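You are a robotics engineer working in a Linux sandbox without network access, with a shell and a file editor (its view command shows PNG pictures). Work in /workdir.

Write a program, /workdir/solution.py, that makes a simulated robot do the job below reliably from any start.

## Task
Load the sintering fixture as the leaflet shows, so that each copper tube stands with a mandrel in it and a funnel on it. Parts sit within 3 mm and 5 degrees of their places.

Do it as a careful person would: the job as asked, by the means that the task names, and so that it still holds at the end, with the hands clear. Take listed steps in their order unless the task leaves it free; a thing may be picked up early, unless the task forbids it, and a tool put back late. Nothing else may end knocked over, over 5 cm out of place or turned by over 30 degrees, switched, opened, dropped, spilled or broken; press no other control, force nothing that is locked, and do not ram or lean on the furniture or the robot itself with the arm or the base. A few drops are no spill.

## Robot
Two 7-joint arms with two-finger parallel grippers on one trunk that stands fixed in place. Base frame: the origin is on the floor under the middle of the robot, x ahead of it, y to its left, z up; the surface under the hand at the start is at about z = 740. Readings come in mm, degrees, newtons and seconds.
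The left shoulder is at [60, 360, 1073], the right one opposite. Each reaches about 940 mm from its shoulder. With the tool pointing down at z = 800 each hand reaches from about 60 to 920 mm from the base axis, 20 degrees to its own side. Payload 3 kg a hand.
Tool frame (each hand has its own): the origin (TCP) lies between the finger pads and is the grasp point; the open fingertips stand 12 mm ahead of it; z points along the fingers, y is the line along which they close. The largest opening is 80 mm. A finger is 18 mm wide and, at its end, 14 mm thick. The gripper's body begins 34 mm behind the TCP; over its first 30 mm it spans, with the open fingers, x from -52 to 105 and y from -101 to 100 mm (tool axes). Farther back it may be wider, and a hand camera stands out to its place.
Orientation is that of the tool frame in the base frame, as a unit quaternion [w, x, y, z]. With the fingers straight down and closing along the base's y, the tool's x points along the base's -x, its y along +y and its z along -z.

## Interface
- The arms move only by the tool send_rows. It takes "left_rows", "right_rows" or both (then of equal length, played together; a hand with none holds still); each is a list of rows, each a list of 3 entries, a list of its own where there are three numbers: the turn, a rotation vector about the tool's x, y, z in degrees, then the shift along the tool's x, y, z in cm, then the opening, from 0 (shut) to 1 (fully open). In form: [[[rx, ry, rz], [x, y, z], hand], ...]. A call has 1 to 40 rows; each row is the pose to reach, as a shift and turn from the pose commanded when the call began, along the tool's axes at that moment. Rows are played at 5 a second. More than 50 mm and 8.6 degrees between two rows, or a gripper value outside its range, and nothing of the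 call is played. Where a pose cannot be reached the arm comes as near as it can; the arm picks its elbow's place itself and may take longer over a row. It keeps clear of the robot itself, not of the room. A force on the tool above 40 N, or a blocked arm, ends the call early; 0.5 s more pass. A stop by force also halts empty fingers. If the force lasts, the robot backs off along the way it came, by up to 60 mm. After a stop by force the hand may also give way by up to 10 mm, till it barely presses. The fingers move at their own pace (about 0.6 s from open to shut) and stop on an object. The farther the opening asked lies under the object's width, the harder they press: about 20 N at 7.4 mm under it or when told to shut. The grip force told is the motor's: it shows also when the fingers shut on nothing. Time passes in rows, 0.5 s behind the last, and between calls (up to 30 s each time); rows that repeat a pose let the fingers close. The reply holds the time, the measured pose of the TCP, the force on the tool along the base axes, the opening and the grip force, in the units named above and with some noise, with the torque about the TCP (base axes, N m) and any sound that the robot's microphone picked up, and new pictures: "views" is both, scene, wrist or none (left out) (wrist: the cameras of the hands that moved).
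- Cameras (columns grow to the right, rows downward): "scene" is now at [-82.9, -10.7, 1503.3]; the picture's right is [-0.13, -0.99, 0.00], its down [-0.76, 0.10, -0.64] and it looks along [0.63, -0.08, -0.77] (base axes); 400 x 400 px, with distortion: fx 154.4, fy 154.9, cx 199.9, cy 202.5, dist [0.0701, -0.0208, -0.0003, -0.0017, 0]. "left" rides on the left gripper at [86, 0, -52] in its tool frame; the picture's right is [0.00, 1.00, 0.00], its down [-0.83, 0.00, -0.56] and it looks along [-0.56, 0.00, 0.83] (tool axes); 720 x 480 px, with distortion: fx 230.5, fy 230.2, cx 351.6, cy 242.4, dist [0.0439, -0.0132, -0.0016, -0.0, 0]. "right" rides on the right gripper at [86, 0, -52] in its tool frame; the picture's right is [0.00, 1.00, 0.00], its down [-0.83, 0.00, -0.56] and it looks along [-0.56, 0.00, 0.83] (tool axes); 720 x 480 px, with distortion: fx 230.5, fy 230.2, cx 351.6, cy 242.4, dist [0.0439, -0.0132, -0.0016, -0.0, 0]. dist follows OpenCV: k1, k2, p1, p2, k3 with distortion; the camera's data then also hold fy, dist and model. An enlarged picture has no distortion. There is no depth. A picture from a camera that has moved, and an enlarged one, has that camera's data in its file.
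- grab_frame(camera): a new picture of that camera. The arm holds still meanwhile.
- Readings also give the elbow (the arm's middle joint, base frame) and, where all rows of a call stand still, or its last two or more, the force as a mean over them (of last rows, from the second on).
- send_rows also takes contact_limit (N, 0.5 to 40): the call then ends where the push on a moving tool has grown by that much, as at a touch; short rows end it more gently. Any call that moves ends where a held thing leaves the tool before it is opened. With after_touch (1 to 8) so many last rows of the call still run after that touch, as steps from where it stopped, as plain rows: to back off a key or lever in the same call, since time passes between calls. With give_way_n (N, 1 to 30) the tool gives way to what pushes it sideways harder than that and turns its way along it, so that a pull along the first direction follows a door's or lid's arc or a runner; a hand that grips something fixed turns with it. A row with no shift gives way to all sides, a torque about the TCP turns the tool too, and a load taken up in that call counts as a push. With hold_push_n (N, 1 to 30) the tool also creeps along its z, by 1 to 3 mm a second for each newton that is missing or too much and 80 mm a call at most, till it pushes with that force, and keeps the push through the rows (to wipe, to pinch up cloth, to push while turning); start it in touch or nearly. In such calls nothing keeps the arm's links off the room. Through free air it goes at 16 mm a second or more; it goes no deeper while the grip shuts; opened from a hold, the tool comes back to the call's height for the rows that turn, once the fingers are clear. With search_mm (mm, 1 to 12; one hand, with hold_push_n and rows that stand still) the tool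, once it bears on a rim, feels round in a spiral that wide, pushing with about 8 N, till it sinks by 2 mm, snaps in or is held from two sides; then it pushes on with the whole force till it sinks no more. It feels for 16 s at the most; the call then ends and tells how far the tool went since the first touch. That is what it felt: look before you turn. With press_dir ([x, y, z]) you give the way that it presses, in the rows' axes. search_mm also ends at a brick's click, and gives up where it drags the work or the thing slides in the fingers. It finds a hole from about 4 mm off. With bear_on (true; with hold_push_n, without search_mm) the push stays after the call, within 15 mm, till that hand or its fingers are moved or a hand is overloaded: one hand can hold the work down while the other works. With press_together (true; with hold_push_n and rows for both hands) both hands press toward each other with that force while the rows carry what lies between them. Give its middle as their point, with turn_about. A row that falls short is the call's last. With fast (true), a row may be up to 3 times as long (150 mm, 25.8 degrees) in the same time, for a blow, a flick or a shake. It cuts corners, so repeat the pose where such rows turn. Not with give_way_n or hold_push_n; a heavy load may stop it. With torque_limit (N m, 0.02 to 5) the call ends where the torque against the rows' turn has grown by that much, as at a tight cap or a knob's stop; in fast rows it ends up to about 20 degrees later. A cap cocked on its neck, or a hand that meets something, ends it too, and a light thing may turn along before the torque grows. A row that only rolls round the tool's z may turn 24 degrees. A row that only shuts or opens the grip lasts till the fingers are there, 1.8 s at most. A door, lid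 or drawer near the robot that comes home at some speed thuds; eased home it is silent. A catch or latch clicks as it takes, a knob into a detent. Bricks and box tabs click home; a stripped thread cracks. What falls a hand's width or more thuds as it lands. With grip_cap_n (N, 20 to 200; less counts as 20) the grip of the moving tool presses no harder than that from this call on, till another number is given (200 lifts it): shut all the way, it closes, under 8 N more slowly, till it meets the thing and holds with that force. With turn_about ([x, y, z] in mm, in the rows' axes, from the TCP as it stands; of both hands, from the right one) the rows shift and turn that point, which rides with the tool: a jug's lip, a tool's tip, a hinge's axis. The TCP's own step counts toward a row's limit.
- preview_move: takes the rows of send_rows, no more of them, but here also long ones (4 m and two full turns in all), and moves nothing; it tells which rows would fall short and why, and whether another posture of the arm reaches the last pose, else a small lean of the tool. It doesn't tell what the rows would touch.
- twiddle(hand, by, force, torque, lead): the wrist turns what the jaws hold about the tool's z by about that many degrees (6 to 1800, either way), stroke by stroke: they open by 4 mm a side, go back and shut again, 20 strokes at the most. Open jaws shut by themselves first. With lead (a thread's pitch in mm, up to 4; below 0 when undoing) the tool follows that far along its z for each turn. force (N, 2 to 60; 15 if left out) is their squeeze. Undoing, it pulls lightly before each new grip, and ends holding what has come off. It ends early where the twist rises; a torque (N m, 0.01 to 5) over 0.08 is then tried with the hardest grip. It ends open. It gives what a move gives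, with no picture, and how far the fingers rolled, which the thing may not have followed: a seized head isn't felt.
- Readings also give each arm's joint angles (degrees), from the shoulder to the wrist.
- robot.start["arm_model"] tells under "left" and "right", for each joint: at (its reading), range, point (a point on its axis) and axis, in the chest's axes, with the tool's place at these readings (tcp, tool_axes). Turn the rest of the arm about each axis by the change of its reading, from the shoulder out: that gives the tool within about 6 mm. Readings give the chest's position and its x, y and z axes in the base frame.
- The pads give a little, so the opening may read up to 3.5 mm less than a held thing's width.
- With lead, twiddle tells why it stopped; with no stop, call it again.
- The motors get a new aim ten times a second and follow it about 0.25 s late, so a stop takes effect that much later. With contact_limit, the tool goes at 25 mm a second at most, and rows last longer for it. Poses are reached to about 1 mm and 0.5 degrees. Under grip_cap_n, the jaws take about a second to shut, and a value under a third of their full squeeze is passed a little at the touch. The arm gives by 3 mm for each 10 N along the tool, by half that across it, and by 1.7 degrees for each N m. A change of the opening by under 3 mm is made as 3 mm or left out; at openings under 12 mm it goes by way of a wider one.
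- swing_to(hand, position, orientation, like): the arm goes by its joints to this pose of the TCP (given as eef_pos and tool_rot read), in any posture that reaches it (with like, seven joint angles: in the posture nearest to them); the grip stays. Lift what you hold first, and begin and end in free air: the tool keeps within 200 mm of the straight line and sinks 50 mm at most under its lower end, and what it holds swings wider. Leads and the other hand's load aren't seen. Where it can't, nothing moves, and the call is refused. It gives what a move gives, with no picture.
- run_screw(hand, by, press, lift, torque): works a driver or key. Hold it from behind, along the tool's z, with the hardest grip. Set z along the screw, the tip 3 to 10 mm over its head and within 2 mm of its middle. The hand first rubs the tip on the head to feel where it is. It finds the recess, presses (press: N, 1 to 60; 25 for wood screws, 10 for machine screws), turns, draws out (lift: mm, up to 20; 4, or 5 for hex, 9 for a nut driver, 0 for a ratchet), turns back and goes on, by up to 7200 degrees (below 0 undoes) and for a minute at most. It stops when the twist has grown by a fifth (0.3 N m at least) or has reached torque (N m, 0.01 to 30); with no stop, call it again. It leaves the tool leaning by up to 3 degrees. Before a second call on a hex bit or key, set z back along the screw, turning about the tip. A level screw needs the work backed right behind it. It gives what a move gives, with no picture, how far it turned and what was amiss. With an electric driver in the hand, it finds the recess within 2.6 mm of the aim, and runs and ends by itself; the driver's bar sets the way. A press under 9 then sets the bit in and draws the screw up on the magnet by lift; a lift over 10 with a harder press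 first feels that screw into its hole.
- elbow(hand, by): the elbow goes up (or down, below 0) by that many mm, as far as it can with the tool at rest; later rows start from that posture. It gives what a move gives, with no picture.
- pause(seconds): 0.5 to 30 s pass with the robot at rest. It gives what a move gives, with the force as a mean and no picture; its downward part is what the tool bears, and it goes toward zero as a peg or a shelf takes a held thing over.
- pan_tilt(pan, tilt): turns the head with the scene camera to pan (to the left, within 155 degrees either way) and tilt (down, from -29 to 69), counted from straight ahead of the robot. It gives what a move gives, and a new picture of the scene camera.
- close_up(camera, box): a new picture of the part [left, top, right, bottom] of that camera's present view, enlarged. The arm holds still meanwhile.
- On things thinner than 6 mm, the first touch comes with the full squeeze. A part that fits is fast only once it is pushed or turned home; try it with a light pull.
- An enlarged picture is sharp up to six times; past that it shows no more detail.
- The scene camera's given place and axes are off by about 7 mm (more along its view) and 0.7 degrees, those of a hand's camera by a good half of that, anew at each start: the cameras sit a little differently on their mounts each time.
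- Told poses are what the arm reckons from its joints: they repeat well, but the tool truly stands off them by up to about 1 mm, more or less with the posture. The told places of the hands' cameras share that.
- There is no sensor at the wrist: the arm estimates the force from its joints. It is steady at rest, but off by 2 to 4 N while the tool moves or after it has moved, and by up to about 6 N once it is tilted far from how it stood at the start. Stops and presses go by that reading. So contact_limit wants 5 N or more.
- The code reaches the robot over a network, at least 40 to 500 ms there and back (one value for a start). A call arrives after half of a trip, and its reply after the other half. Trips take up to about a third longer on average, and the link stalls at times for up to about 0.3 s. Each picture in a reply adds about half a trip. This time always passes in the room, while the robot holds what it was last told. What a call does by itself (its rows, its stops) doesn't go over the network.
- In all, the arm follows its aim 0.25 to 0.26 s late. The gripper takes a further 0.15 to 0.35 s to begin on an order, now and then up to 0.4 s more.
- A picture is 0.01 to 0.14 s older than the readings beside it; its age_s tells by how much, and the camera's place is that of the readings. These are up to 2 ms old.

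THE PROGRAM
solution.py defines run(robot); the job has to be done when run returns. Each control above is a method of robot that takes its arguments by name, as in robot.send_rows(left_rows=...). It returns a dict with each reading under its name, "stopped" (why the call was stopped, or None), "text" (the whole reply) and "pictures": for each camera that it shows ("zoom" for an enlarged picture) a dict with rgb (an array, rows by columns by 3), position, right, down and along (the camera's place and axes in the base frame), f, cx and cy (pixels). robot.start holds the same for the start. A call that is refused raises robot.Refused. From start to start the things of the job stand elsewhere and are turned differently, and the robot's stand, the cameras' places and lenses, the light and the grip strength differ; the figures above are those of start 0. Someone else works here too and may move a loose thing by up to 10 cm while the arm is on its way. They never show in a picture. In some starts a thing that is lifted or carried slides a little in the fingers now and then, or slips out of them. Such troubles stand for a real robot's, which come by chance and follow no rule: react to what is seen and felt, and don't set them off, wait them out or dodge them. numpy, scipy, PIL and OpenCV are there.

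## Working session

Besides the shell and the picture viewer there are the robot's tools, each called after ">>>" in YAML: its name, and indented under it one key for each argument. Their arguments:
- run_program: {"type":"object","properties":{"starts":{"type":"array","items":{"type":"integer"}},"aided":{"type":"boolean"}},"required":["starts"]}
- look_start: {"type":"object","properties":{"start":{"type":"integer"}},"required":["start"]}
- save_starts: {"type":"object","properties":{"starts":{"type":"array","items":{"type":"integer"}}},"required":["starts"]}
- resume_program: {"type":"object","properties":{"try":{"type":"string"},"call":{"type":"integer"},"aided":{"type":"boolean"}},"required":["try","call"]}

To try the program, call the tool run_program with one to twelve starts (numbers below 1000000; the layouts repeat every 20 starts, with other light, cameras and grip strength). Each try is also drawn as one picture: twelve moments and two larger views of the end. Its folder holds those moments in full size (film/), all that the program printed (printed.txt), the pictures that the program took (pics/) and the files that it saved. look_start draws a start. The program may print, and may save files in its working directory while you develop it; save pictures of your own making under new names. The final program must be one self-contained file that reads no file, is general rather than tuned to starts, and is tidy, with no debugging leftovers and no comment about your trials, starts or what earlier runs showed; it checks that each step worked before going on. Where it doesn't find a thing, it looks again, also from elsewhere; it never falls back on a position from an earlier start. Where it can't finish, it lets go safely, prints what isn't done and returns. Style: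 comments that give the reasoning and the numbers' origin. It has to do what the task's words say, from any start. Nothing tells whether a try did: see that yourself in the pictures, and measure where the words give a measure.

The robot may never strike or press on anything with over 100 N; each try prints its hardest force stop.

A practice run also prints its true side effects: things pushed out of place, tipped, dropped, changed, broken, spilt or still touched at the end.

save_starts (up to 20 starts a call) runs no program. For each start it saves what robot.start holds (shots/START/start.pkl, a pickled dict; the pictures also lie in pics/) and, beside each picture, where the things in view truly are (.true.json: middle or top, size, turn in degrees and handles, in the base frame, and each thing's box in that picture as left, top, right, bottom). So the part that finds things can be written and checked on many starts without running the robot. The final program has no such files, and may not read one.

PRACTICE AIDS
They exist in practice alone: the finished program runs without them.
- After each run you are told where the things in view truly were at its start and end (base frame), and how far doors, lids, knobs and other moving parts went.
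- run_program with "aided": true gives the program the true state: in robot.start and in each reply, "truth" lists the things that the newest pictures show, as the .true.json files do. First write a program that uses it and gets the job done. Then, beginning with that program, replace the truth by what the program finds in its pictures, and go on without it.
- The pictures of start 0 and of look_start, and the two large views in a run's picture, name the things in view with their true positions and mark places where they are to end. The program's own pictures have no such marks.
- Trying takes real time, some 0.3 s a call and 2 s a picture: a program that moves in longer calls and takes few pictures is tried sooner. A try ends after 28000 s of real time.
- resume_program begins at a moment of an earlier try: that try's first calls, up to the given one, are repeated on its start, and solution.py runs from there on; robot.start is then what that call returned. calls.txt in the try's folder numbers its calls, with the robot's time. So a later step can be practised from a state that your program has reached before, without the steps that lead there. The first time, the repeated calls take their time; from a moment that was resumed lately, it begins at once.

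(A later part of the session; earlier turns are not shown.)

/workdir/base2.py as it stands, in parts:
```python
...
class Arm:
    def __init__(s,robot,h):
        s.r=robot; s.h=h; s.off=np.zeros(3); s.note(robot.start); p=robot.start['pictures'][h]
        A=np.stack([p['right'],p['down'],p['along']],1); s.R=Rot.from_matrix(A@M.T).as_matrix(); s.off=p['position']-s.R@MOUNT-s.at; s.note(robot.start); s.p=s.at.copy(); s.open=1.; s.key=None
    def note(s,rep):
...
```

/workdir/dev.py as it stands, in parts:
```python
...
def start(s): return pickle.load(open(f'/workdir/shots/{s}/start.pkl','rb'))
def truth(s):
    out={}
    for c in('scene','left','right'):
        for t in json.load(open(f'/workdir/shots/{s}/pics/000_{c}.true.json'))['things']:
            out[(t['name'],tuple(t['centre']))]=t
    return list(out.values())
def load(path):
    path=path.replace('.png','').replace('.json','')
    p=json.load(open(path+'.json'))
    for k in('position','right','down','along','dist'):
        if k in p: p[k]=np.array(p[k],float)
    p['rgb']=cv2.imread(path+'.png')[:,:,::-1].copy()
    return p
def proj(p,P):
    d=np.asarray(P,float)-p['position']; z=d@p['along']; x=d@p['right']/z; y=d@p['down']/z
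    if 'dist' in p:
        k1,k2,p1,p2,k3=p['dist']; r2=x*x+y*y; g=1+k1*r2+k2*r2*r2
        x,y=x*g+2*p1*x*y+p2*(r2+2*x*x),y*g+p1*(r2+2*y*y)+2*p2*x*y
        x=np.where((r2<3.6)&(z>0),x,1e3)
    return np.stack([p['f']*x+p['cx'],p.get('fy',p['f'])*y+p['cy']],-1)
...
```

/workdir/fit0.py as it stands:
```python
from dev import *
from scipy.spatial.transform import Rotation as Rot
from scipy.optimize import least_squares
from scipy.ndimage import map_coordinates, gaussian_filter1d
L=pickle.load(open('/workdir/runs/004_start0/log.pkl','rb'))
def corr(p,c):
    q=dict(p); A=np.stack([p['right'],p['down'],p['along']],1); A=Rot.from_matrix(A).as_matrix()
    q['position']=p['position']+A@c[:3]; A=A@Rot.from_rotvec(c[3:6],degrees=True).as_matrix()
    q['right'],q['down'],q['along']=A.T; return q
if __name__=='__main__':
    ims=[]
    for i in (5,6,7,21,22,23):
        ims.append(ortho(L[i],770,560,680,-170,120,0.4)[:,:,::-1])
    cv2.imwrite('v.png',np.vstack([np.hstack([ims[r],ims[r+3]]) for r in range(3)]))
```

View /workdir/v.png

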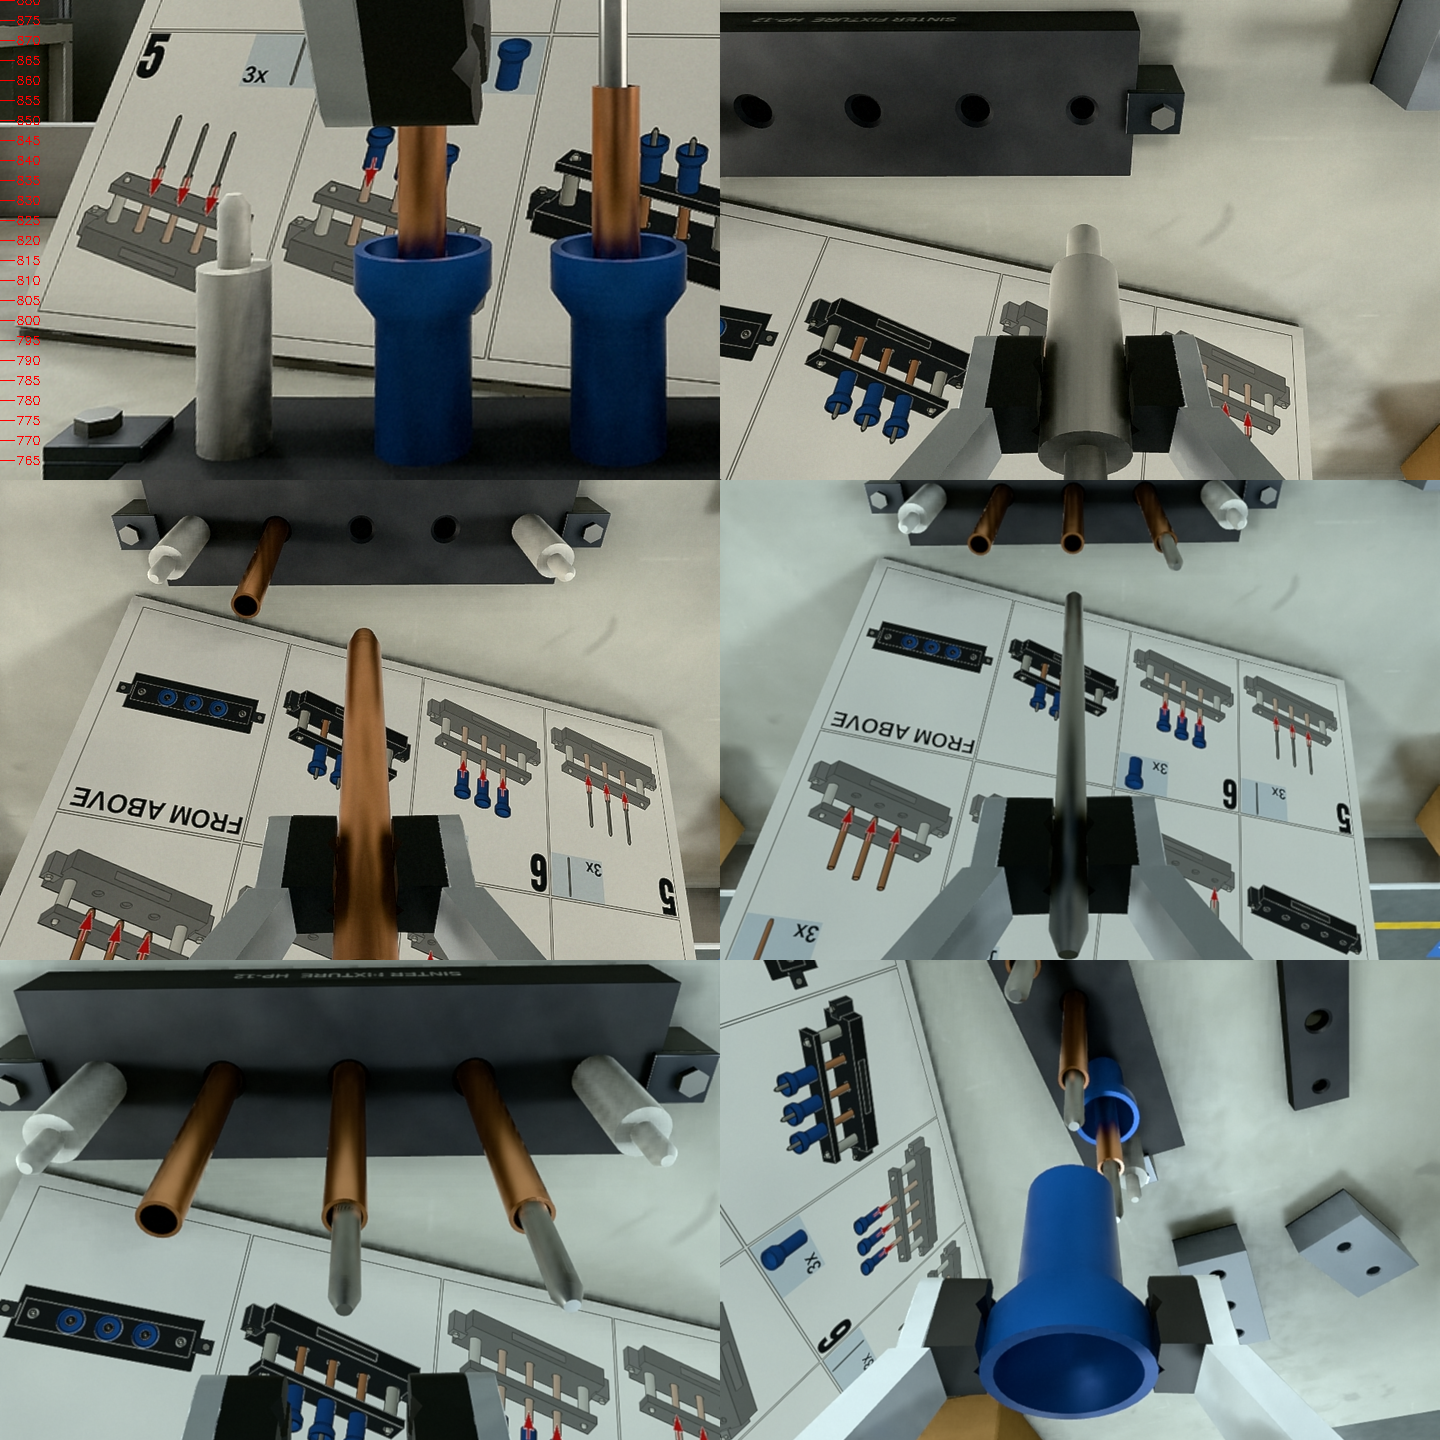

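```bash
cd /workdir; df -h . | tail -1; python3 - <<'E'
from fit0 import *
np.set_printoptions(precision=2,suppress=True,linewidth=200)
def samp(p,P):
    uv=proj(p,np.array(P,float)); ok=(uv[:,0]>2)&(uv[:,0]<717)&(uv[:,1]>2)&(uv[:,1]<320)
    if ok.mean()<.5: return None
    uv=uv[ok].astype(int); return np.median(p['rgb'][uv[:,1],uv[:,0]].astype(float),0)
for s in range(20):
    st=start(s); T=truth(s)
    for h in('left','right'):
        p=st['pictures'][h]; y=st[h+'_eef_pos'][1]
        X,Y=np.meshgrid(np.arange(520,760,10),np.arange(-250,250,10)+y*.5); tb=samp(p,np.c_[X.ravel(),Y.ravel(),X.ravel()*0+740])
        if tb is None: continue
        o=''
        for t in T:
            n=t['name']
            if n not in('guide bar','tube stand','post stand','mandrel stand') or t['centre'][1]*y<-20000: continue
            a=np.radians(t['yaw']); u=np.array([np.cos(a),np.sin(a),0]); v=np.array([-u[1],u[0],0])
            c=samp(p,[np.array([*t['centre'][:2],t['foot_top_z'][1]])+u*i*t['size'][0]+v*j*t['size'][1] for i in np.linspace(-.35,.35,9) for j in(-.3,-.2,.2,.3)])
            if c is None: continue
            l=np.log((c+8)/(tb+8)); o+=' %s L%.2f b%.2f'%(n[:4],l.mean(),l[2]-l[0])
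        print(s,h[0],tb.astype(int),o)
# leaflet
c=pickle.load(open('x.pkl','rb'))[:6]
def leaf(p,lean,front,res=1.):
    a=np.radians(-108); u=np.array([np.cos(a),np.sin(a),0]); b=np.array([-u[1],u[0],0]); up=b*np.sin(np.radians(lean))+np.array([0,0,np.cos(np.radians(lean))])
    V,U=np.meshgrid(np.arange(300,-20,-res),np.arange(-230,230,res),indexing='ij')
    uv=proj(p,np.array([817,-32,740])-b*front+U[...,None]*u+V[...,None]*up).astype(np.float32)
    im=cv2.remap(p['rgb'],uv[...,0],uv[...,1],cv2.INTER_CUBIC)[:,:,::-1].copy(); cv2.rectangle(im,(20,300-int(265/np.cos(np.radians(lean)))),(440,300),(0,0,255)); return im
st=start(0)
cv2.imwrite('v.png',np.vstack([np.hstack([leaf(corr(p,c),lean,96) for p in(st['pictures']['left'],L[0],L[32])]) for lean in(20,25,30)]))
E
```

```text
/dev/vda        252G  1.6G   80G   2% /
0 l [146 146 132]  guid L-1.02 b0.05 tube L-0.19 b0.18 post L-0.30 b0.16
0 r [142 154 145]  guid L-0.69 b0.15 mand L-0.22 b0.17
1 l [146 137 117]  guid L-0.52 b-0.03 post L-0.28 b0.11 tube L-0.25 b0.14
1 r [187 172 147]  guid L-1.07 b-0.01 mand L-0.29 b0.15
2 l [165 160 135]  tube L-0.50 b0.06
2 r [113 109  92]  guid L-1.14 b-0.11 tube L-0.17 b0.16 mand L0.09 b0.19
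3 l [144 140 126]  guid L-1.29 b0.02 post L-0.38 b0.13 tube L-0.19 b0.16
3 r [132 125 114]  guid L-0.96 b-0.05 mand L-0.11 b0.14
4 l [140 135 123]  guid L-0.65 b0.00 post L-0.16 b0.19 tube L-0.27 b0.18
4 r [136 135 127]  guid L-1.55 b-0.07 mand L-0.09 b0.13
5 l [139 141 132]  post L-0.21 b0.16 tube L-0.27 b0.16
5 r [137 135 125]  guid L-1.15 b0.09 post L0.03 b0.13 mand L-0.11 b0.15
6 l [130 124 104]  guid L-1.26 b-0.22 post L-0.37 b0.14 tube L-0.12 b0.11
6 r [110 101  80]  guid L-1.26 b-0.18 mand L-0.17 b0.19
7 r [141 129 110]  guid L-0.99 b-0.05 mand L-0.23 b0.15
8 l [134 139 129]  tube L-0.28 b0.15 post L-0.28 b0.16
8 r [110 118 109]  guid L-0.80 b0.10 mand L-0.03 b0.10
9 l [141 138 121]  guid L-1.14 b0.04 post L-0.26 b0.15 tube L-0.29 b0.17
9 r [138 134 121]  guid L-0.84 b-0.02 mand L-0.17 b0.16
10 l [127 117 104]  post L-0.11 b0.11 tube L-0.22 b0.06
10 r [135 129 114]  guid L-1.14 b-0.14 mand L-0.01 b0.07
11 l [164 155 134]  guid L-0.67 b0.06 post L-0.26 b0.16 tube L-0.20 b0.14
11 r [176 175 158]  mand L-0.21 b0.15
12 l [128 121 105]  post L-0.22 b0.10 tube L-0.46 b0.10
12 r [129 122 107]  guid L-1.17 b-0.26 mand L-0.07 b0.09
13 l [157 148 134]  guid L-0.46 b-0.04 post L-0.32 b0.13 tube L-0.41 b0.07
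13 r [175 162 140]  guid L-1.22 b-0.07 mand L-0.09 b0.12
14 l [117 119 117]  guid L-0.62 b0.12 post L-0.25 b0.18 tube L-0.26 b0.20
14 r [122 129 128]  guid L-1.54 b0.31 mand L-0.26 b0.19
15 l [164 157 137]  guid L-1.29 b0.04 post L-0.22 b0.14 tube L-0.22 b0.16
15 r [164 167 155]  guid L-0.79 b0.07 mand L-0.22 b0.15
16 l [145 137 124]  guid L-1.46 b-0.09 post L-0.15 b0.15 tube L-0.29 b0.14
16 r [165 159 145]  mand L-0.24 b0.17
17 l [161 156 133]  guid L-1.23 b-0.03 post L-0.15 b0.16 tube L-0.22 b0.13
17 r [173 163 141]  guid L-0.52 b0.03 mand L-0.13 b0.14
18 l [150 139 124]  guid L-1.02 b-0.06 post L-0.11 b0.15 tube L-0.23 b0.15
18 r [131 123 113]  mand L0.02 b0.13
19 l [156 152 141]  post L-0.25 b0.15 tube L-0.39 b0.14
19 r [157 155 146]  guid L-1.16 b0.10 mand L-0.15 b0.15
```

View /workdir/v.png

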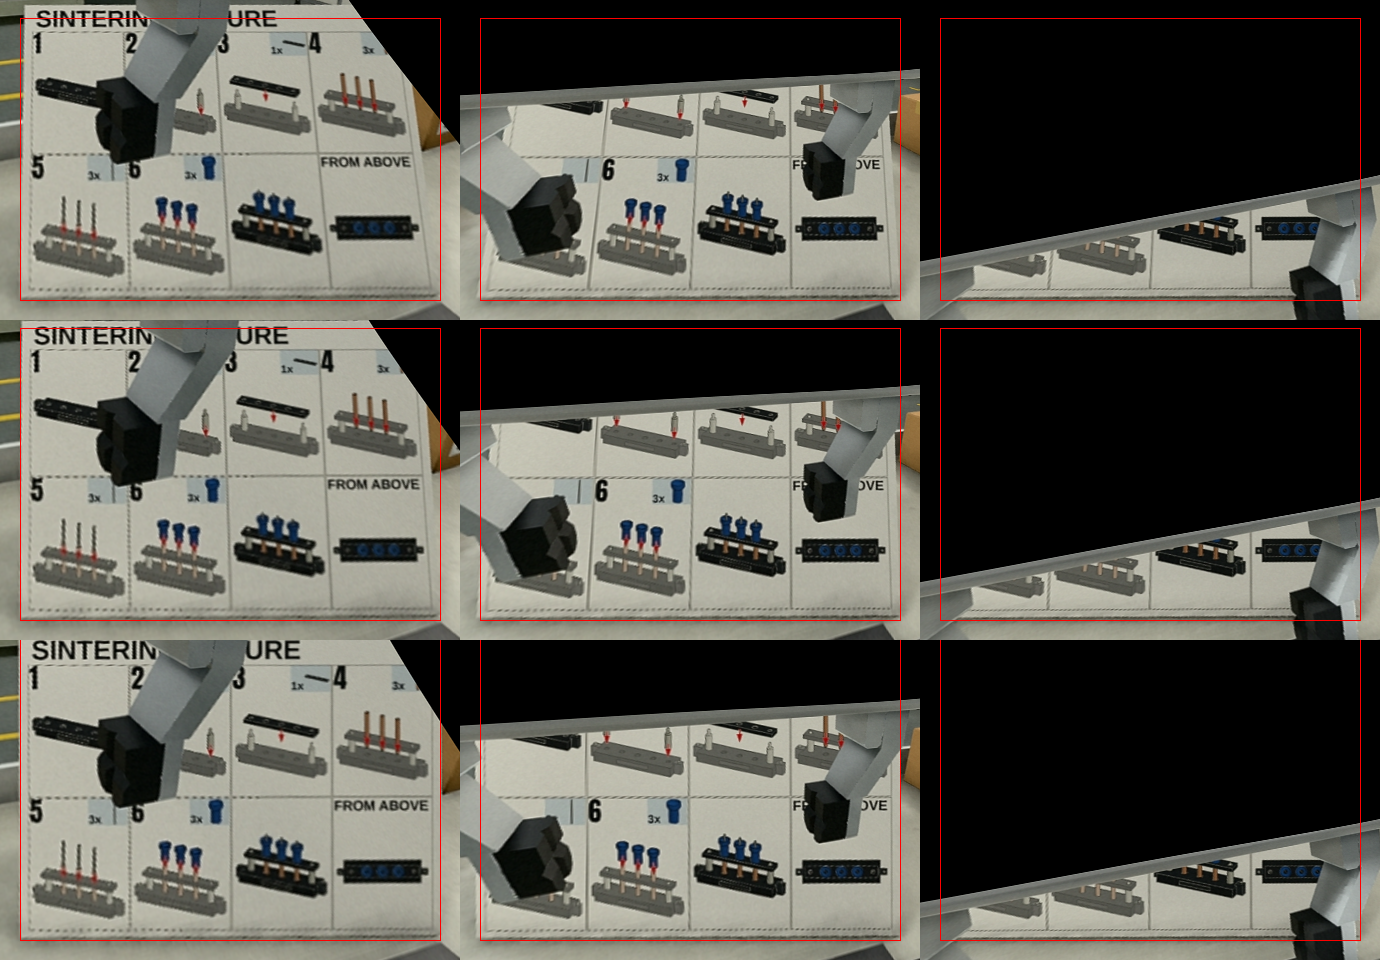

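```bash
mkdir -p /workdir/src && cd /workdir/src && cat > a_geometry.py <<'E'
"""Load the sintering fixture as its leaflet shows.

Order of the leaflet: two ceramic posts into the base's outer holes, the guide bar
onto the posts, three tubes through the bar, a mandrel into each tube, a funnel onto
each tube.

Everything is found by laying the outline of a known shape on the edges in the hand
cameras' pictures. The clamped base is the target that calibrates those cameras. Each
part is measured where it stands, again in the fingers, and once more in its seat.

Lengths are mm, angles degrees, forces N. A shape's frame has its origin in the middle
of its underside, z up and x along its length.
"""
import itertools

import cv2
import numpy as np
from scipy.ndimage import map_coordinates
from scipy.optimize import least_squares
from scipy.spatial.transform import Rotation

TABLE = 740.0
UP = np.array([0.0, 0.0, 1.0])


# ------------------------------------------------------------------ geometry

def turn(vector):
    return Rotation.from_rotvec(vector, degrees=True).as_matrix()


def turn_of(matrix):
    return Rotation.from_matrix(matrix).as_rotvec(degrees=True)


def unit(v):
    return v / np.maximum(np.linalg.norm(v, axis=-1, keepdims=True), 1e-9)


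def length(v):
    return float(np.linalg.norm(v))


def wrap(angle, period=360.0):
    return (angle + period / 2) % period - period / 2


def bearing(v):
    return float(np.degrees(np.arctan2(v[1], v[0])))


def grid(*axes):
    return np.stack(np.meshgrid(*axes, indexing="ij"), -1).reshape(-1, len(axes))


def spaced(low, high, step):
    return np.linspace(low, high, int(np.ceil(abs(high - low) / step)) + 1)


class Pose:
    """A frame: origin p, and axes as the columns of R."""

    def __init__(self, p=(0, 0, 0), R=np.eye(3)):
        self.p, self.R = np.array(p, float), np.array(R, float)

    def __matmul__(self, other):
        return Pose(self.out(other.p), self.R @ other.R)

    def out(self, points):
        return np.asarray(points, float) @ self.R.T + self.p

    def into(self, points):
        return (np.asarray(points, float) - self.p) @ self.R

    def inverse(self):
        return Pose(-self.p @ self.R, self.R.T)

    def moved(self, shift):
        return Pose(self.p + shift, self.R)

    def nudged(self, by, about):
        """Shifted by by[:3] and turned by by[3:], both in the frame `about`."""
        return about @ Pose(by[:3], turn(by[3:])) @ about.inverse() @ self

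    @property
    def yaw(self):
        return bearing(self.R[:, 0])

    @property
    def tilt(self):
        return float(np.degrees(np.arccos(np.clip(self.R[2, 2], -1, 1))))


def upright(p, yaw=0.0):
    return Pose(p, turn([0, 0, yaw]))


# ------------------------------------------------------------------ shapes
# outline(eye) gives the edges seen from `eye` (own frame) as points, their tangents
# and their weights; `skin` is a cloud of surface points for clearance checks.

class Block:
    """A box with a row of chamfered holes, given as (x, radius)."""

    def __init__(self, size, holes=(), chamfer=1.7):
        self.size, self.holes, self.chamfer = np.array(size, float), holes, chamfer
        self.height = self.size[2]
        a, b, h = self.size / [2, 2, 1]
        cloud = grid(spaced(-a, a, 7), spaced(-b, b, 7), spaced(0, h, 8))
        self.skin = cloud[(abs(cloud[:, 0]) == a) | (abs(cloud[:, 1]) == b) | (cloud[:, 2] == h)]

    def outline(self, eye):
        half, points, tangents = self.size / 2, [], []
        for across, sign in itertools.product((0, 1), (-1, 1)):
            along = np.eye(3)[1 - across]
            run = spaced(2 - half[1 - across], half[1 - across] - 2, 3 if across else 2)
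            foot = run[:, None] * along + sign * half[across] * np.eye(3)[across]
            # A side that is seen clearly adds its lower edge, thinly: shadow blurs it.
            edges = [foot + self.height * UP]
            if sign * eye[across] - half[across] > 0.15 * eye[2]:
                edges.append(foot[::3])
            points += edges
            tangents += [np.tile(along, (len(edge), 1)) for edge in edges]
        angle = np.linspace(0, 2 * np.pi, 16, endpoint=False)
        ring = np.c_[np.cos(angle), np.sin(angle), 0 * angle]
        for x, radius in self.holes:
            points.append(radius * ring + [x, 0, self.height - self.chamfer])
            tangents.append(np.cross(UP, ring))
        points = np.vstack(points)
        return points, np.vstack(tangents), np.ones(len(points))


class Turned:
    """A solid of revolution; the profile (z, radius) runs up its outside."""

    def __init__(self, profile, mouth=None):
        outside = np.array(profile, float)
        self.height, self.radius = outside[-1, 0], outside[:, 1].max()
        self.outside = outside
        top = [(self.height, 0)] if mouth is None else [(self.height, mouth), (self.height - 1, mouth)]
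        self.profile = np.vstack([(0, 0), outside, top])
        z, angle = grid(spaced(0, self.height, 5),
                        np.linspace(0, 2 * np.pi, int(self.radius) + 5, endpoint=False)).T
        r = self.radius_at(z)
        self.skin = np.c_[r * np.cos(angle), r * np.sin(angle), z]

    def radius_at(self, z):
        return np.interp(z, *self.outside.T, left=0, right=0)

    def outline(self, eye):
        far, towards = np.hypot(eye[0], eye[1]), np.arctan2(eye[1], eye[0])
        steps = np.diff(self.profile, axis=0)
        normals = unit(np.c_[-steps[:, 1], steps[:, 0]])
        rows = []
        # Flanks: the two lines on each cone along which the sight grazes it.
        for (z0, r0), (dz, dr) in zip(self.profile, steps):
            cosine = (r0 + dr / dz * (eye[2] - z0)) / max(far, 1e-6) if dz > 2 else 1
            if abs(cosine) < 1:
                share = spaced(0.1, 0.9, 2 / dz)
                for angle in towards + np.arccos(cosine) * np.array([-1, 1]):
                    out = np.array([np.cos(angle), np.sin(angle), 0])
                    run = dr * out + dz * UP
                    rows += [[*(r0 * out + z0 * UP + s * run), *unit(run), 1] for s in share]
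        # Rims: where a face in sight meets one out of sight, or makes a sharp corner.
        # They alone tell how far the part is along its axis, so they count double.
        for k in range(1, len(steps)):
            z, r = self.profile[k]
            angle = np.linspace(0, 2 * np.pi, int(24 + 2 * r), endpoint=False)
            out = np.c_[np.cos(angle), np.sin(angle), 0 * angle]
            facing = [n[0] * (eye[2] - z) + n[1] * (out @ eye - r) > 0 for n in normals[k - 1:k + 1]]
            sharp = normals[k - 1] @ normals[k] < 0.6
            keep = (facing[0] != facing[1]) | (sharp & facing[0] & facing[1])
            rows += [[*(r * o + z * UP), *np.cross(UP, o), 2] for o in out[keep]]
        rows = np.array(rows)
        sight = rows[:, None, :3] + unit(eye - rows[:, :3])[:, None] * np.arange(1.5, 70, 1.5)[:, None]
        hidden = (np.hypot(sight[..., 0], sight[..., 1]) < self.radius_at(sight[..., 2]) - 0.25).any(1)
        rows = rows[~hidden]
        return rows[:, :3], rows[:, 3:6], rows[:, 6]


# Sizes of the kit, measured from enlarged side and top views of each piece.
POST_X, TUBE_X = (-95.0, 95.0), (-48.0, 0.0, 48.0)
BASE = Block((236, 70, 28), [(x, 5.15) for x in POST_X] + [(x, 6.2) for x in TUBE_X])
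BAR = Block((220, 36, 12), [(x, 4.6) for x in POST_X] + [(x, 6.7) for x in TUBE_X])
CLAMP = Block((26, 22, 40))
SHORT_STAND, LONG_STAND = Block((88, 56, 30)), Block((132, 56, 30))
POST = Turned([(0, 4), (1, 5), (18, 5), (18, 9), (63, 9), (63, 4), (77, 4), (81, 2)])
TUBE = Turned([(0, 4.2), (8, 6), (110, 6)], mouth=4.8)
MANDREL = Turned([(0, 1.7), (3.5, 3.5), (131.5, 3.5), (135, 1.7)])
FUNNEL = Turned([(0, 12), (34, 12), (40.5, 17), (50, 17)], mouth=14.5)

E
cat > b_vision.py <<'E'

# ------------------------------------------------------------------ pictures

# The hand camera in the tool frame, as the robot's description gives it; its axes are
# the picture's right, its down and the line of sight.
MOUNT = Pose((86, 0, -52), Rotation.from_matrix(
    [[0, -0.8268, -0.5625], [1, 0, 0], [0, -0.5625, 0.8268]]).as_matrix())


def finger_boxes(gap):
    """Both fingers as boxes (low corner, high corner) in the tool frame: the 18 x 14 mm
    ends, and the shanks, which step outward in two stages."""
    boxes = []
    for inner, outer, wide, back, front in ((0, 14, 9, -11, 12), (3, 20, 10, -21, -11), (7, 27, 11, -36, -21)):
        boxes.append(((-wide, gap / 2 + inner, back), (wide, gap / 2 + outer, front)))
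        boxes.append(((-wide, -gap / 2 - outer, back), (wide, -gap / 2 - inner, front)))
    return np.array(boxes, float)


def told_camera(picture):
    axes = np.column_stack([picture[k] for k in ("right", "down", "along")])
    return Pose(picture["position"], Rotation.from_matrix(axes).as_matrix())


def pixels(lens, local):
    """Pixels of points given in the camera's frame (OpenCV's lens model)."""
    depth = np.maximum(local[..., 2], 1e-3)
    x, y = local[..., 0] / depth, local[..., 1] / depth
    if "dist" in lens:
        k1, k2, p1, p2, _ = lens["dist"]
        r2 = np.minimum(x * x + y * y, 3.5)  # the polynomial folds back outside the picture
        gain = 1 + k1 * r2 + k2 * r2 * r2
        x, y = (x * gain + 2 * p1 * x * y + p2 * (r2 + 2 * x * x),
                y * gain + 2 * p2 * x * y + p1 * (r2 + 2 * y * y))
    return np.stack([lens["f"] * x + lens["cx"], lens.get("fy", lens["f"]) * y + lens["cy"]], -1)


def tones(rgb):
    """Brightness, blue against red and green against both, on a log scale, so that
    light and colour cast only shift them. The +12 keeps the grain in the darks down."""
    r, g, b = np.moveaxis(np.log(np.asarray(rgb, np.float32) + 12), -1, 0)
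    return np.stack([(r + g + b) / 3, b - r, g - (r + b) / 2], -1)


def slopes(image, blur):
    smooth = cv2.GaussianBlur(image, (0, 0), blur)
    return [cv2.Sobel(smooth, cv2.CV_32F, dx, 1 - dx, ksize=3) / 8 for dx in (1, 0)]


def edge_field(du, dv, floor):
    """Edge direction as (cos, sin) of twice its normal's angle, times a strength that
    saturates at 1 above `floor`. Clutter averages to nothing against an outline, and a
    faint true edge counts almost as much as a bold false one."""
    uu, vv, uv = (du * du).sum(-1), (dv * dv).sum(-1), (du * dv).sum(-1)
    return np.stack([uu - vv, 2 * uv], -1) / (uu + vv + floor ** 2)[..., None]


def sample(image, uv):
    return np.stack([map_coordinates(image[..., c], [uv[..., 1], uv[..., 0]], order=1, mode="nearest")
                     for c in range(image.shape[2])], -1)


class View:
    """One picture of a hand's camera, with where the tool stood for it."""

    FAINT = 0.008  # slope of a tone, per pixel, at which an edge stands out from the grain

    def __init__(self, picture, arm):
        self.lens, self.arm, self.gap = picture, arm, arm.gap
        self.tool = told_camera(picture) @ MOUNT.inverse()
        self.tones = tones(picture["rgb"])
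        self.du, self.dv = slopes(self.tones, 1.0)
        self.field = edge_field(self.du, self.dv, self.FAINT)

    @property
    def camera(self):
        return self.tool @ self.arm.mount

    def project(self, points):
        return pixels(self.lens, self.camera.into(points))

    def scale(self, point):
        """Pixels per mm at a point."""
        return self.lens["f"] / max(self.camera.into(point)[2], 30.0)

    def sees(self, points):
        """Which points are in the picture and not behind the gripper."""
        local = self.camera.into(points)
        uv = pixels(self.lens, local)
        rows, columns = self.tones.shape[:2]
        seen = ((local[:, 2] > 20) & (uv > 3).all(1) & (uv < [columns - 4, rows - 4]).all(1)
                & (local[:, 1] < 0.82 * local[:, 2]))  # the gripper's body fills the lower margin
        eye = self.arm.mount.p
        near = np.flatnonzero(seen & (local[:, 1] > 0.2 * local[:, 2]))  # the fingers' part of the picture
        rays = self.tool.into(points[near]) - eye
        for box in finger_boxes(self.gap + 1):
            cuts = (box[:, None] - eye) / np.where(abs(rays) < 1e-9, 1e-9, rays)
            enter, leave = cuts.min(0).max(1), cuts.max(0).min(1)
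            seen[near[(enter < leave) & (enter < 1)]] = False
        return seen

    def colours(self, points):
        """Tones at those of the points that are seen, relative to the table's."""
        points = points[self.sees(points)]
        return sample(self.tones, self.project(points)) - self.arm.table_tone


# ------------------------------------------------------------------ fitting a shape

class Trace:
    """The part of a shape's outline that one view should show."""

    def __init__(self, view, shape, pose, above):
        points, tangents, weights = shape.outline(pose.into(view.camera.p))
        world = pose.out(points)
        keep = world[:, 2] > above
        self.whole = weights[keep].sum()
        keep &= view.sees(world)
        self.view, self.points, self.weights = view, points[keep], weights[keep]
        self.uv = view.project(world[keep])
        along = unit(view.project(pose.out(self.points + 0.1 * tangents[keep])) - self.uv)
        self.normals = np.c_[along[:, 1], -along[:, 0]]
        self.doubled = np.c_[self.normals[:, 0] ** 2 - self.normals[:, 1] ** 2, 2 * self.normals.prod(1)]

    def snap(self, window):
        """Finds the edge next to each point, at most `window` pixels off, to a fraction
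        of a pixel. `agree` (0 to 1) tells how clear it is and how well it runs along."""
        offsets = np.arange(-window, window + 0.1, 0.5)
        line = self.uv[:, None] + offsets[:, None] * self.normals[:, None]
        n = self.normals[:, None]
        slope = np.linalg.norm(sample(self.view.du, line) * n[..., :1] + sample(self.view.dv, line) * n[..., 1:], axis=-1)
        left, middle, right = slope[:, :-2], slope[:, 1:-1], slope[:, 2:]
        peaks = (middle >= left) & (middle > right)
        merit = peaks * np.sqrt(middle) * np.exp(-(offsets[1:-1] / window) ** 2)
        best = np.arange(len(slope)), merit.argmax(1)
        a, b, c = left[best], middle[best], right[best]
        self.offsets = offsets[1:-1][best[1]] + np.clip(0.25 * (a - c) / np.minimum(a - 2 * b + c, -1e-9), -0.3, 0.3)
        self.found = self.uv + self.offsets[:, None] * self.normals
        self.agree = peaks[best] * np.clip((sample(self.view.field, self.found) * self.doubled).sum(1), 0, 1)
        return self

    def misfit(self, pose):
        return ((self.view.project(pose.out(self.points)) - self.found) * self.normals).sum(1)


class Fit:
    """A fitted pose. `support` is the share of the visible outline that lies on edges."""

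    def __init__(self, pose, traces, penalty=0.0):
        self.pose, self.traces = pose, traces
        weights = np.concatenate([t.weights for t in traces])
        hits = np.concatenate([t.agree * np.exp(-(t.offsets / 1.5) ** 2) for t in traces])
        self.seen = weights.sum() / max(sum(t.whole for t in traces), 1)
        self.support = float(hits @ weights / weights.sum()) if self.seen > 0.15 else 0.0
        self.merit = self.support - penalty


def search(views, shape, pose, about, spans, above, keep):
    """The best few nudges on a grid that reaches `spans` to either side."""
    traces = [Trace(view, shape, pose, above) for view in views]
    traces = [t for t in traces if len(t.points)]
    if not traces or not any(spans):
        return [np.zeros(6)]
    # A grid step moves the outline by about `step` pixels; the edges are blurred to match.
    main = max(traces, key=lambda t: t.view.scale(pose.p))
    rates = np.array([np.percentile(np.linalg.norm(
        main.view.project(pose.nudged(e, about).out(main.points)) - main.uv, axis=1), 90) for e in np.eye(6)])
    step = 2.5
    while np.prod(2 * np.ceil(np.array(spans) * rates / step) + 1) > 15000:
        step *= 1.15
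    counts = np.ceil(np.array(spans) * rates / step).astype(int)
    nudges = grid(*[np.linspace(-s, s, 2 * n + 1) for s, n in zip(spans, counts)])
    turns = turn(nudges[:, 3:]).astype(np.float32)
    score = np.zeros(len(nudges))
    for t in traces:
        field = cv2.GaussianBlur(t.view.field, (0, 0), 0.5 * step)
        field[[0, -1]], field[:, [0, -1]] = 0, 0
        some = slice(None, None, len(t.points) // 150 + 1)
        frame = t.view.camera.inverse() @ about
        local = about.into(pose.out(t.points[some])).astype(np.float32)
        local = (local @ turns.transpose(0, 2, 1) + nudges[:, None, :3]) @ frame.R.T + frame.p
        uv = np.clip(np.rint(pixels(t.view.lens, local)), 0, np.array(field.shape[1::-1]) - 1).astype(int)
        score += np.einsum("npk,pk->n", field[uv[..., 1], uv[..., 0]], t.doubled[some] * t.weights[some, None]) * some.step
    best = []
    while len(best) < keep and score.max() > -np.inf:
        best.append(nudges[score.argmax()])
        score[(abs(nudges - best[-1]) * rates < 2.5 * step).all(1)] = -np.inf
    return best


def fit(views, shape, pose, spans, spread, about=None, above=-np.inf, keep=4):
    """Fits a shape near `pose`. Its six freedoms are shifts along and turns about the
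    axes of `about`; `spans` is how far to search in each, and `spread` the standard
    deviation expected of each (0 holds it still). Edges under z = `above` are left out."""
    about = about or pose
    spread = np.array(spread, float)
    free = np.flatnonzero(spread)
    fits = []
    for nudge in search(views, shape, pose, about, spans, above, keep):
        nudge = nudge.copy()
        for window in (7, 5, 3, 3):
            now = pose.nudged(nudge, about)
            traces = [Trace(view, shape, now, above).snap(window) for view in views]
            errors = np.concatenate([t.misfit(now) for t in traces])
            rates = np.array([np.concatenate([t.misfit(pose.nudged(nudge + 0.05 * e, about)) for t in traces])
                              for e in np.eye(6)[free]]).T
            rates = (rates - errors[:, None]) / 0.05
            # Neighbouring edge points err alike, so each is trusted to 1.5 pixels only.
            trust = np.concatenate([t.agree * t.weights for t in traces]) / 1.5 ** 2
            change = np.zeros(len(free))
            for _ in range(5):
                w = trust / (1 + ((errors + rates @ change) / (0.25 * window)) ** 2)
                change = -np.linalg.solve(rates.T * w @ rates + np.diag(spread[free] ** -2.0),
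                                          rates.T @ (w * errors) + nudge[free] / spread[free] ** 2)
            nudge[free] += change
        now = pose.nudged(nudge, about)
        fits.append(Fit(now, [Trace(view, shape, now, above).snap(3) for view in views],
                        0.004 * np.sum((nudge[free] / spread[free]) ** 2)))
    return max(fits, key=lambda f: f.merit)


def fit_flat(views, shape, pose, shift, swing):
    """Fits a thing that stands on the table or on the base."""
    spin = swing if isinstance(shape, Block) else 0
    return fit(views, shape, pose, (shift, shift, 0, 0, 0, spin), (shift, shift, 0.3, 0, 0, spin))


def calibrate(arm, views, base):
    """Corrects the camera's mount (told to some 4 mm and 0.4 degrees) from views of the
    clamped base under several turns of the tool; returns the base's pose."""
    traces = []
    for view in views:
        found = fit([view], BASE, base, (14, 14, 0, 0, 0, 2.5), (9, 9, 4, 0.7, 0.7, 2))
        if found.support > 0.5:
            traces += found.traces
    if len(traces) < 4:
        return None
    spread = np.array([4, 4, 4, 0.5, 0.5, 0.5, 20, 20, 1, 5])

    def apply(x):
        arm.mount = MOUNT.nudged(x[:6], MOUNT)
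        return upright([*(base.p[:2] + x[6:8]), TABLE + x[8]], base.yaw + x[9])

    def residuals(x):
        pose = apply(x)
        errors = np.concatenate([t.misfit(pose) * np.sqrt(t.agree) for t in traces])
        return np.r_[np.arcsinh(errors / 0.4) * 0.4, x / spread]

    x = least_squares(residuals, np.zeros(10)).x
    for _ in range(2):
        traces = [Trace(t.view, BASE, apply(x), -np.inf).snap(3) for t in traces]
        x = least_squares(residuals, x).x
    return apply(x)

E
cat > c_survey.py <<'E'

# ------------------------------------------------------------------ finding things on the table

class Plan:
    """The table as seen from straight above, redrawn from wide views at a chosen height.
    What lies at that height falls on the same cells in all views; the rest smears."""

    CELL = 2.0
    XS, YS = np.arange(220, 1080, CELL), np.arange(-720, 620, CELL)

    def __init__(self, views):
        self.views, self.xy = views, grid(self.XS, self.YS)
        self.shape = (len(self.XS), len(self.YS))

    def layers(self, z):
        """For each view: its tones relative to the table's, and its weight in each cell."""
        points = np.c_[self.xy, np.full(len(self.xy), z)]
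        for view in self.views:
            uv = np.clip(view.project(points), -9, 9999).astype(np.float32).reshape(*self.shape, 2)
            seen = cv2.erode(view.sees(points).reshape(self.shape).astype(np.uint8), np.ones((5, 5)))
            nearness = (400 / np.linalg.norm(points - view.camera.p, axis=1)).reshape(self.shape) ** 3
            yield (cv2.remap(view.tones, uv, None, cv2.INTER_LINEAR) - view.arm.table_tone.astype(np.float32),
                   (seen * nearness)[..., None])

    def mean(self, z, feature):
        total, weights = 0, 0.02
        for image, weight in self.layers(z):
            total, weights = total + feature(image) * weight, weights + weight
        return (total / weights).astype(np.float32)

    def peaks(self, score, count, apart):
        """The highest cells, as (row, column), at least `apart` mm from each other."""
        score, cells = score.copy(), []
        for _ in range(count):
            cells.append(np.unravel_index(score.argmax(), score.shape))
            cv2.circle(score, (int(cells[-1][1]), int(cells[-1][0])), int(apart / self.CELL), -9, -1)
        return cells

    def place(self, cell):
        return np.array([self.XS[cell[0]], self.YS[cell[1]], TABLE])

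    def rectangles(self, size, z, colour, count):
        """Likely poses of a top face: edges all round it, and the right colour inside it
        but not beside it."""
        maps = self.mean(z, lambda image: np.dstack([edge_field(*slopes(image, 0.7), 0.02), colour(image)]))
        cosine, sine, tint = cv2.split(maps)
        a, b = size[0] / 2, size[1] / 2
        reach = int((np.hypot(a, b) + 14) / self.CELL)
        offsets = grid(*[np.arange(-reach, reach + 1) * self.CELL] * 2)
        best, yaws = np.full(self.shape, -9, np.float32), np.zeros(self.shape)

        def correlate(image, kernel):
            return cv2.filter2D(image, -1, kernel.reshape(2 * reach + 1, -1).astype(np.float32), borderType=cv2.BORDER_CONSTANT)

        for yaw in np.arange(0, 180, 180 / round(a / 2)):
            u, v = abs(offsets @ turn([0, 0, yaw])[:2, :2]).T
            sides = np.exp(-((v - b) / 2.5) ** 2) * (u < a)
            ends = np.exp(-((u - a) / 2.5) ** 2) * (v < b)
            edges = 0.6 * sides / sides.sum() - 0.4 * ends / ends.sum()
            inside = (u < a - 2) & (v < b - 2)
            beside = (u < a + 12) & (v < b + 12) & ((u > a + 3) | (v > b + 3))
            score = (correlate(cosine, edges * np.cos(np.radians(2 * yaw)))
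                     - correlate(sine, edges * np.sin(np.radians(2 * yaw)))
                     + 0.5 * correlate(tint, inside / inside.sum() - beside / beside.sum()))
            yaws[score > best] = yaw
            best = np.maximum(best, score)
        return [(upright(self.place(cell), yaws[cell]), float(best[cell])) for cell in self.peaks(best, count, b)]


# Colour classes, from 0 to 1, of tones relative to the table's.

def ramp(value, low, high):
    return np.clip((value - low) / (high - low), 0, 1)


def black(tone):
    return ramp(tone[..., 0], -0.25, -0.6)


def steel(tone):
    return ramp(tone[..., 1], 0.02, 0.11) * ramp(tone[..., 1], 0.6, 0.4) * ramp(tone[..., 0], -0.8, -0.5)


def blue(tone):
    return ramp(tone[..., 1], 0.4, 0.7)


def copper(tone):
    return ramp(tone[..., 1], -0.25, -0.5)


def table_tone(view):
    """The table fills most of the picture under the camera, so its tone is the median."""
    points = grid(np.arange(480, 760, 8.0), view.camera.p[1] * 0.5 + np.arange(-240, 240, 8.0), [TABLE])
    return np.median(sample(view.tones, view.project(points[view.sees(points)])), axis=0)

E
cd ..; cat > build.sh <<'E'
#!/bin/sh
cd /workdir; cat src/[a-z]_*.py > core.py
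E
chmod +x build.sh; ./build.sh; cat > t1.py <<'E'
import time,dev
from core import *
np.set_printoptions(precision=1,suppress=True,linewidth=200)
class A:
    def __init__(s): s.mount=MOUNT; s.gap=80
for s in range(20):
    st=dev.start(s); V=[View(st['pictures'][h],A()) for h in('left','right')]
    for v in V: v.arm.table_tone=table_tone(v) if (s!=7 or v is V[1]) else np.array([5.1,-.25,0])
    t=time.time(); c=Plan(V).rectangles(BASE.size,768,black,3); t1=time.time()
    print(s,[(p.p[:2],round(p.yaw),round(sc,2)) for p,sc in c],round(t1-t,1),end=' ')
    for v in V:
        f=fit_flat([v],BASE,c[0][0],12,4); print(f.pose.p,round(f.pose.yaw,1),round(f.support,2),end=' ')
    print(round(time.time()-t1,1))
E
python3 t1.py | sed 's/array//g'
```

```text
0 [(([610., -56.]), 92, 0.78), (([704., 606.]), 0, 0.61), (([610.,  -8.]), 92, 0.61)] 2.4 [618.9 -51.  740.1] 90.3 0.82 [610.8 -55.5 739.7] 90.7 0.73 0.1
1 [(([710.,  48.]), 88, 0.88), (([402.,  42.]), 88, 0.68), (([708.,  14.]), 88, 0.64)] 2.4 [714.8  46.4 740. ] 90.2 0.72 [708.5  49.1 740. ] 90.2 0.8 0.1
2 [(([ 660., -148.]), 92, 0.85), (([ 660., -108.]), 92, 0.72), (([ 662., -186.]), 92, 0.67)] 2.4 [ 659.3 -145.7  740.2] 90.4 0.67 [ 660.9 -150.1  739.9] 90.0 0.73 0.1
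3 [(([654., -54.]), 92, 0.71), (([754.,   2.]), 88, 0.67), (([652., -98.]), 88, 0.57)] 2.2 [668.1 -54.2 740.1] 90.4 0.69 [655.  -53.  739.9] 90.2 0.71 0.1
4 [(([658.,   2.]), 88, 0.89), (([656., -32.]), 88, 0.7), (([654.,  42.]), 92, 0.65)] 2.1 [662.4   4.3 739.7] 90.1 0.74 [657.   1. 740.] 90.2 0.85 0.1
5 [(([ 704., -106.]), 92, 0.9), (([704., -70.]), 92, 0.74), (([ 704., -150.]), 88, 0.73)] 2.2 [703.8 -91.4 739.9] 89.9 0.63 [ 708.1 -105.8  739.8] 90.3 0.69 0.1
6 [(([488., -14.]), 37, 0.76), (([654., -48.]), 92, 0.69), (([634., 584.]), 0, 0.68)] 2.3 [491.1  -6.3 740. ] 36.6 0.43 [488.6 -13.5 740. ] 36.3 0.38 0.1
7 [(([706.,  48.]), 92, 0.85), (([386., 506.]), 88, 0.66), (([704.,  14.]), 88, 0.62)] 2.3 [715.1  47.1 740. ] 90.5 0.66 [705.9  48.1 740. ] 90.4 0.84 0.1
8 [(([ 612., -102.]), 88, 0.88), (([612., -66.]), 88, 0.73), (([1048.,  190.]), 85, 0.64)] 2.1 [ 615.7 -103.3  740.3] 90.4 0.62 [ 610.2 -102.6  740. ] 89.9 0.82 0.1
9 [(([710., -58.]), 88, 0.77), (([562., 606.]), 0, 0.63), (([ 712., -142.]), 92, 0.6)] 2.1 [713.8 -60.1 740.1] 90.4 0.65 [708.5 -53.4 740.1] 90.1 0.71 0.1
10 [(([560.,  44.]), 88, 0.89), (([560., 108.]), 92, 0.64), (([562.,  10.]), 92, 0.64)] 2.3 [562.1  44.5 740.2] 90.3 0.71 [561.   44.9 739.8] 90.0 0.78 0.1
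11 [(([656.,  -2.]), 92, 1.06), (([656.,  34.]), 92, 0.85), (([658., -48.]), 92, 0.84)] 2.2 [657.1  -4.  740. ] 89.6 0.75 [658.7  -0.2 740.2] 89.9 0.62 0.1
12 [(([706.,   4.]), 92, 0.84), (([ 554., -208.]), 92, 0.7), (([708., -30.]), 92, 0.63)] 2.3 [704.    1.1 739.8] 90.2 0.63 [712.    6.8 740. ] 89.6 0.67 0.1
13 [(([680., 604.]), 0, 0.69), (([706., -56.]), 92, 0.63), (([598., 604.]), 0, 0.57)] 2.4 [679.4 605.2 740. ] -0.0 0.44 [680.  606.5 740. ] 0.6 0.0 0.1
14 [(([604., -50.]), 88, 0.8), (([602., -84.]), 88, 0.73), (([602.,  -4.]), 92, 0.7)] 2.3 [612.5 -47.4 739.8] 90.0 0.65 [602.8 -51.1 740. ] 90.1 0.64 0.1
15 [(([760., -50.]), 88, 0.92), (([760.,   0.]), 92, 0.69), (([758., -84.]), 88, 0.66)] 2.4 [759.9 -49.5 739.9] 90.3 0.68 [759.8 -49.2 740. ] 89.9 0.72 0.1
16 [(([658.,  48.]), 92, 0.86), (([656.,  82.]), 92, 0.66), (([496., 152.]), 40, 0.63)] 3.1 [656.7  49.3 739.8] 90.2 0.71 [659.   47.5 740.1] 89.9 0.82 0.1
17 [(([714.,  -4.]), 88, 0.91), (([712., -38.]), 88, 0.66), (([716.,  30.]), 88, 0.61)] 3.1 [714.4  -5.5 740. ] 89.6 0.81 [712.9   0.  740.3] 89.8 0.77 0.1
18 [(([710., -52.]), 92, 0.8), (([710.,  -6.]), 92, 0.63), (([712., -86.]), 92, 0.58)] 3.0 [709.4 -50.5 739.9] 90.0 0.78 [712.3 -52.7 740.1] 89.9 0.81 0.1
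19 [(([718.,   0.]), 92, 0.77), (([696., -26.]), 92, 0.6), (([ 514., -214.]), 85, 0.6)] 3.1 [708.5  -0.  739.9] 90.0 0.82 [719.8   5.9 740.1] 89.5 0.65 0.1
```

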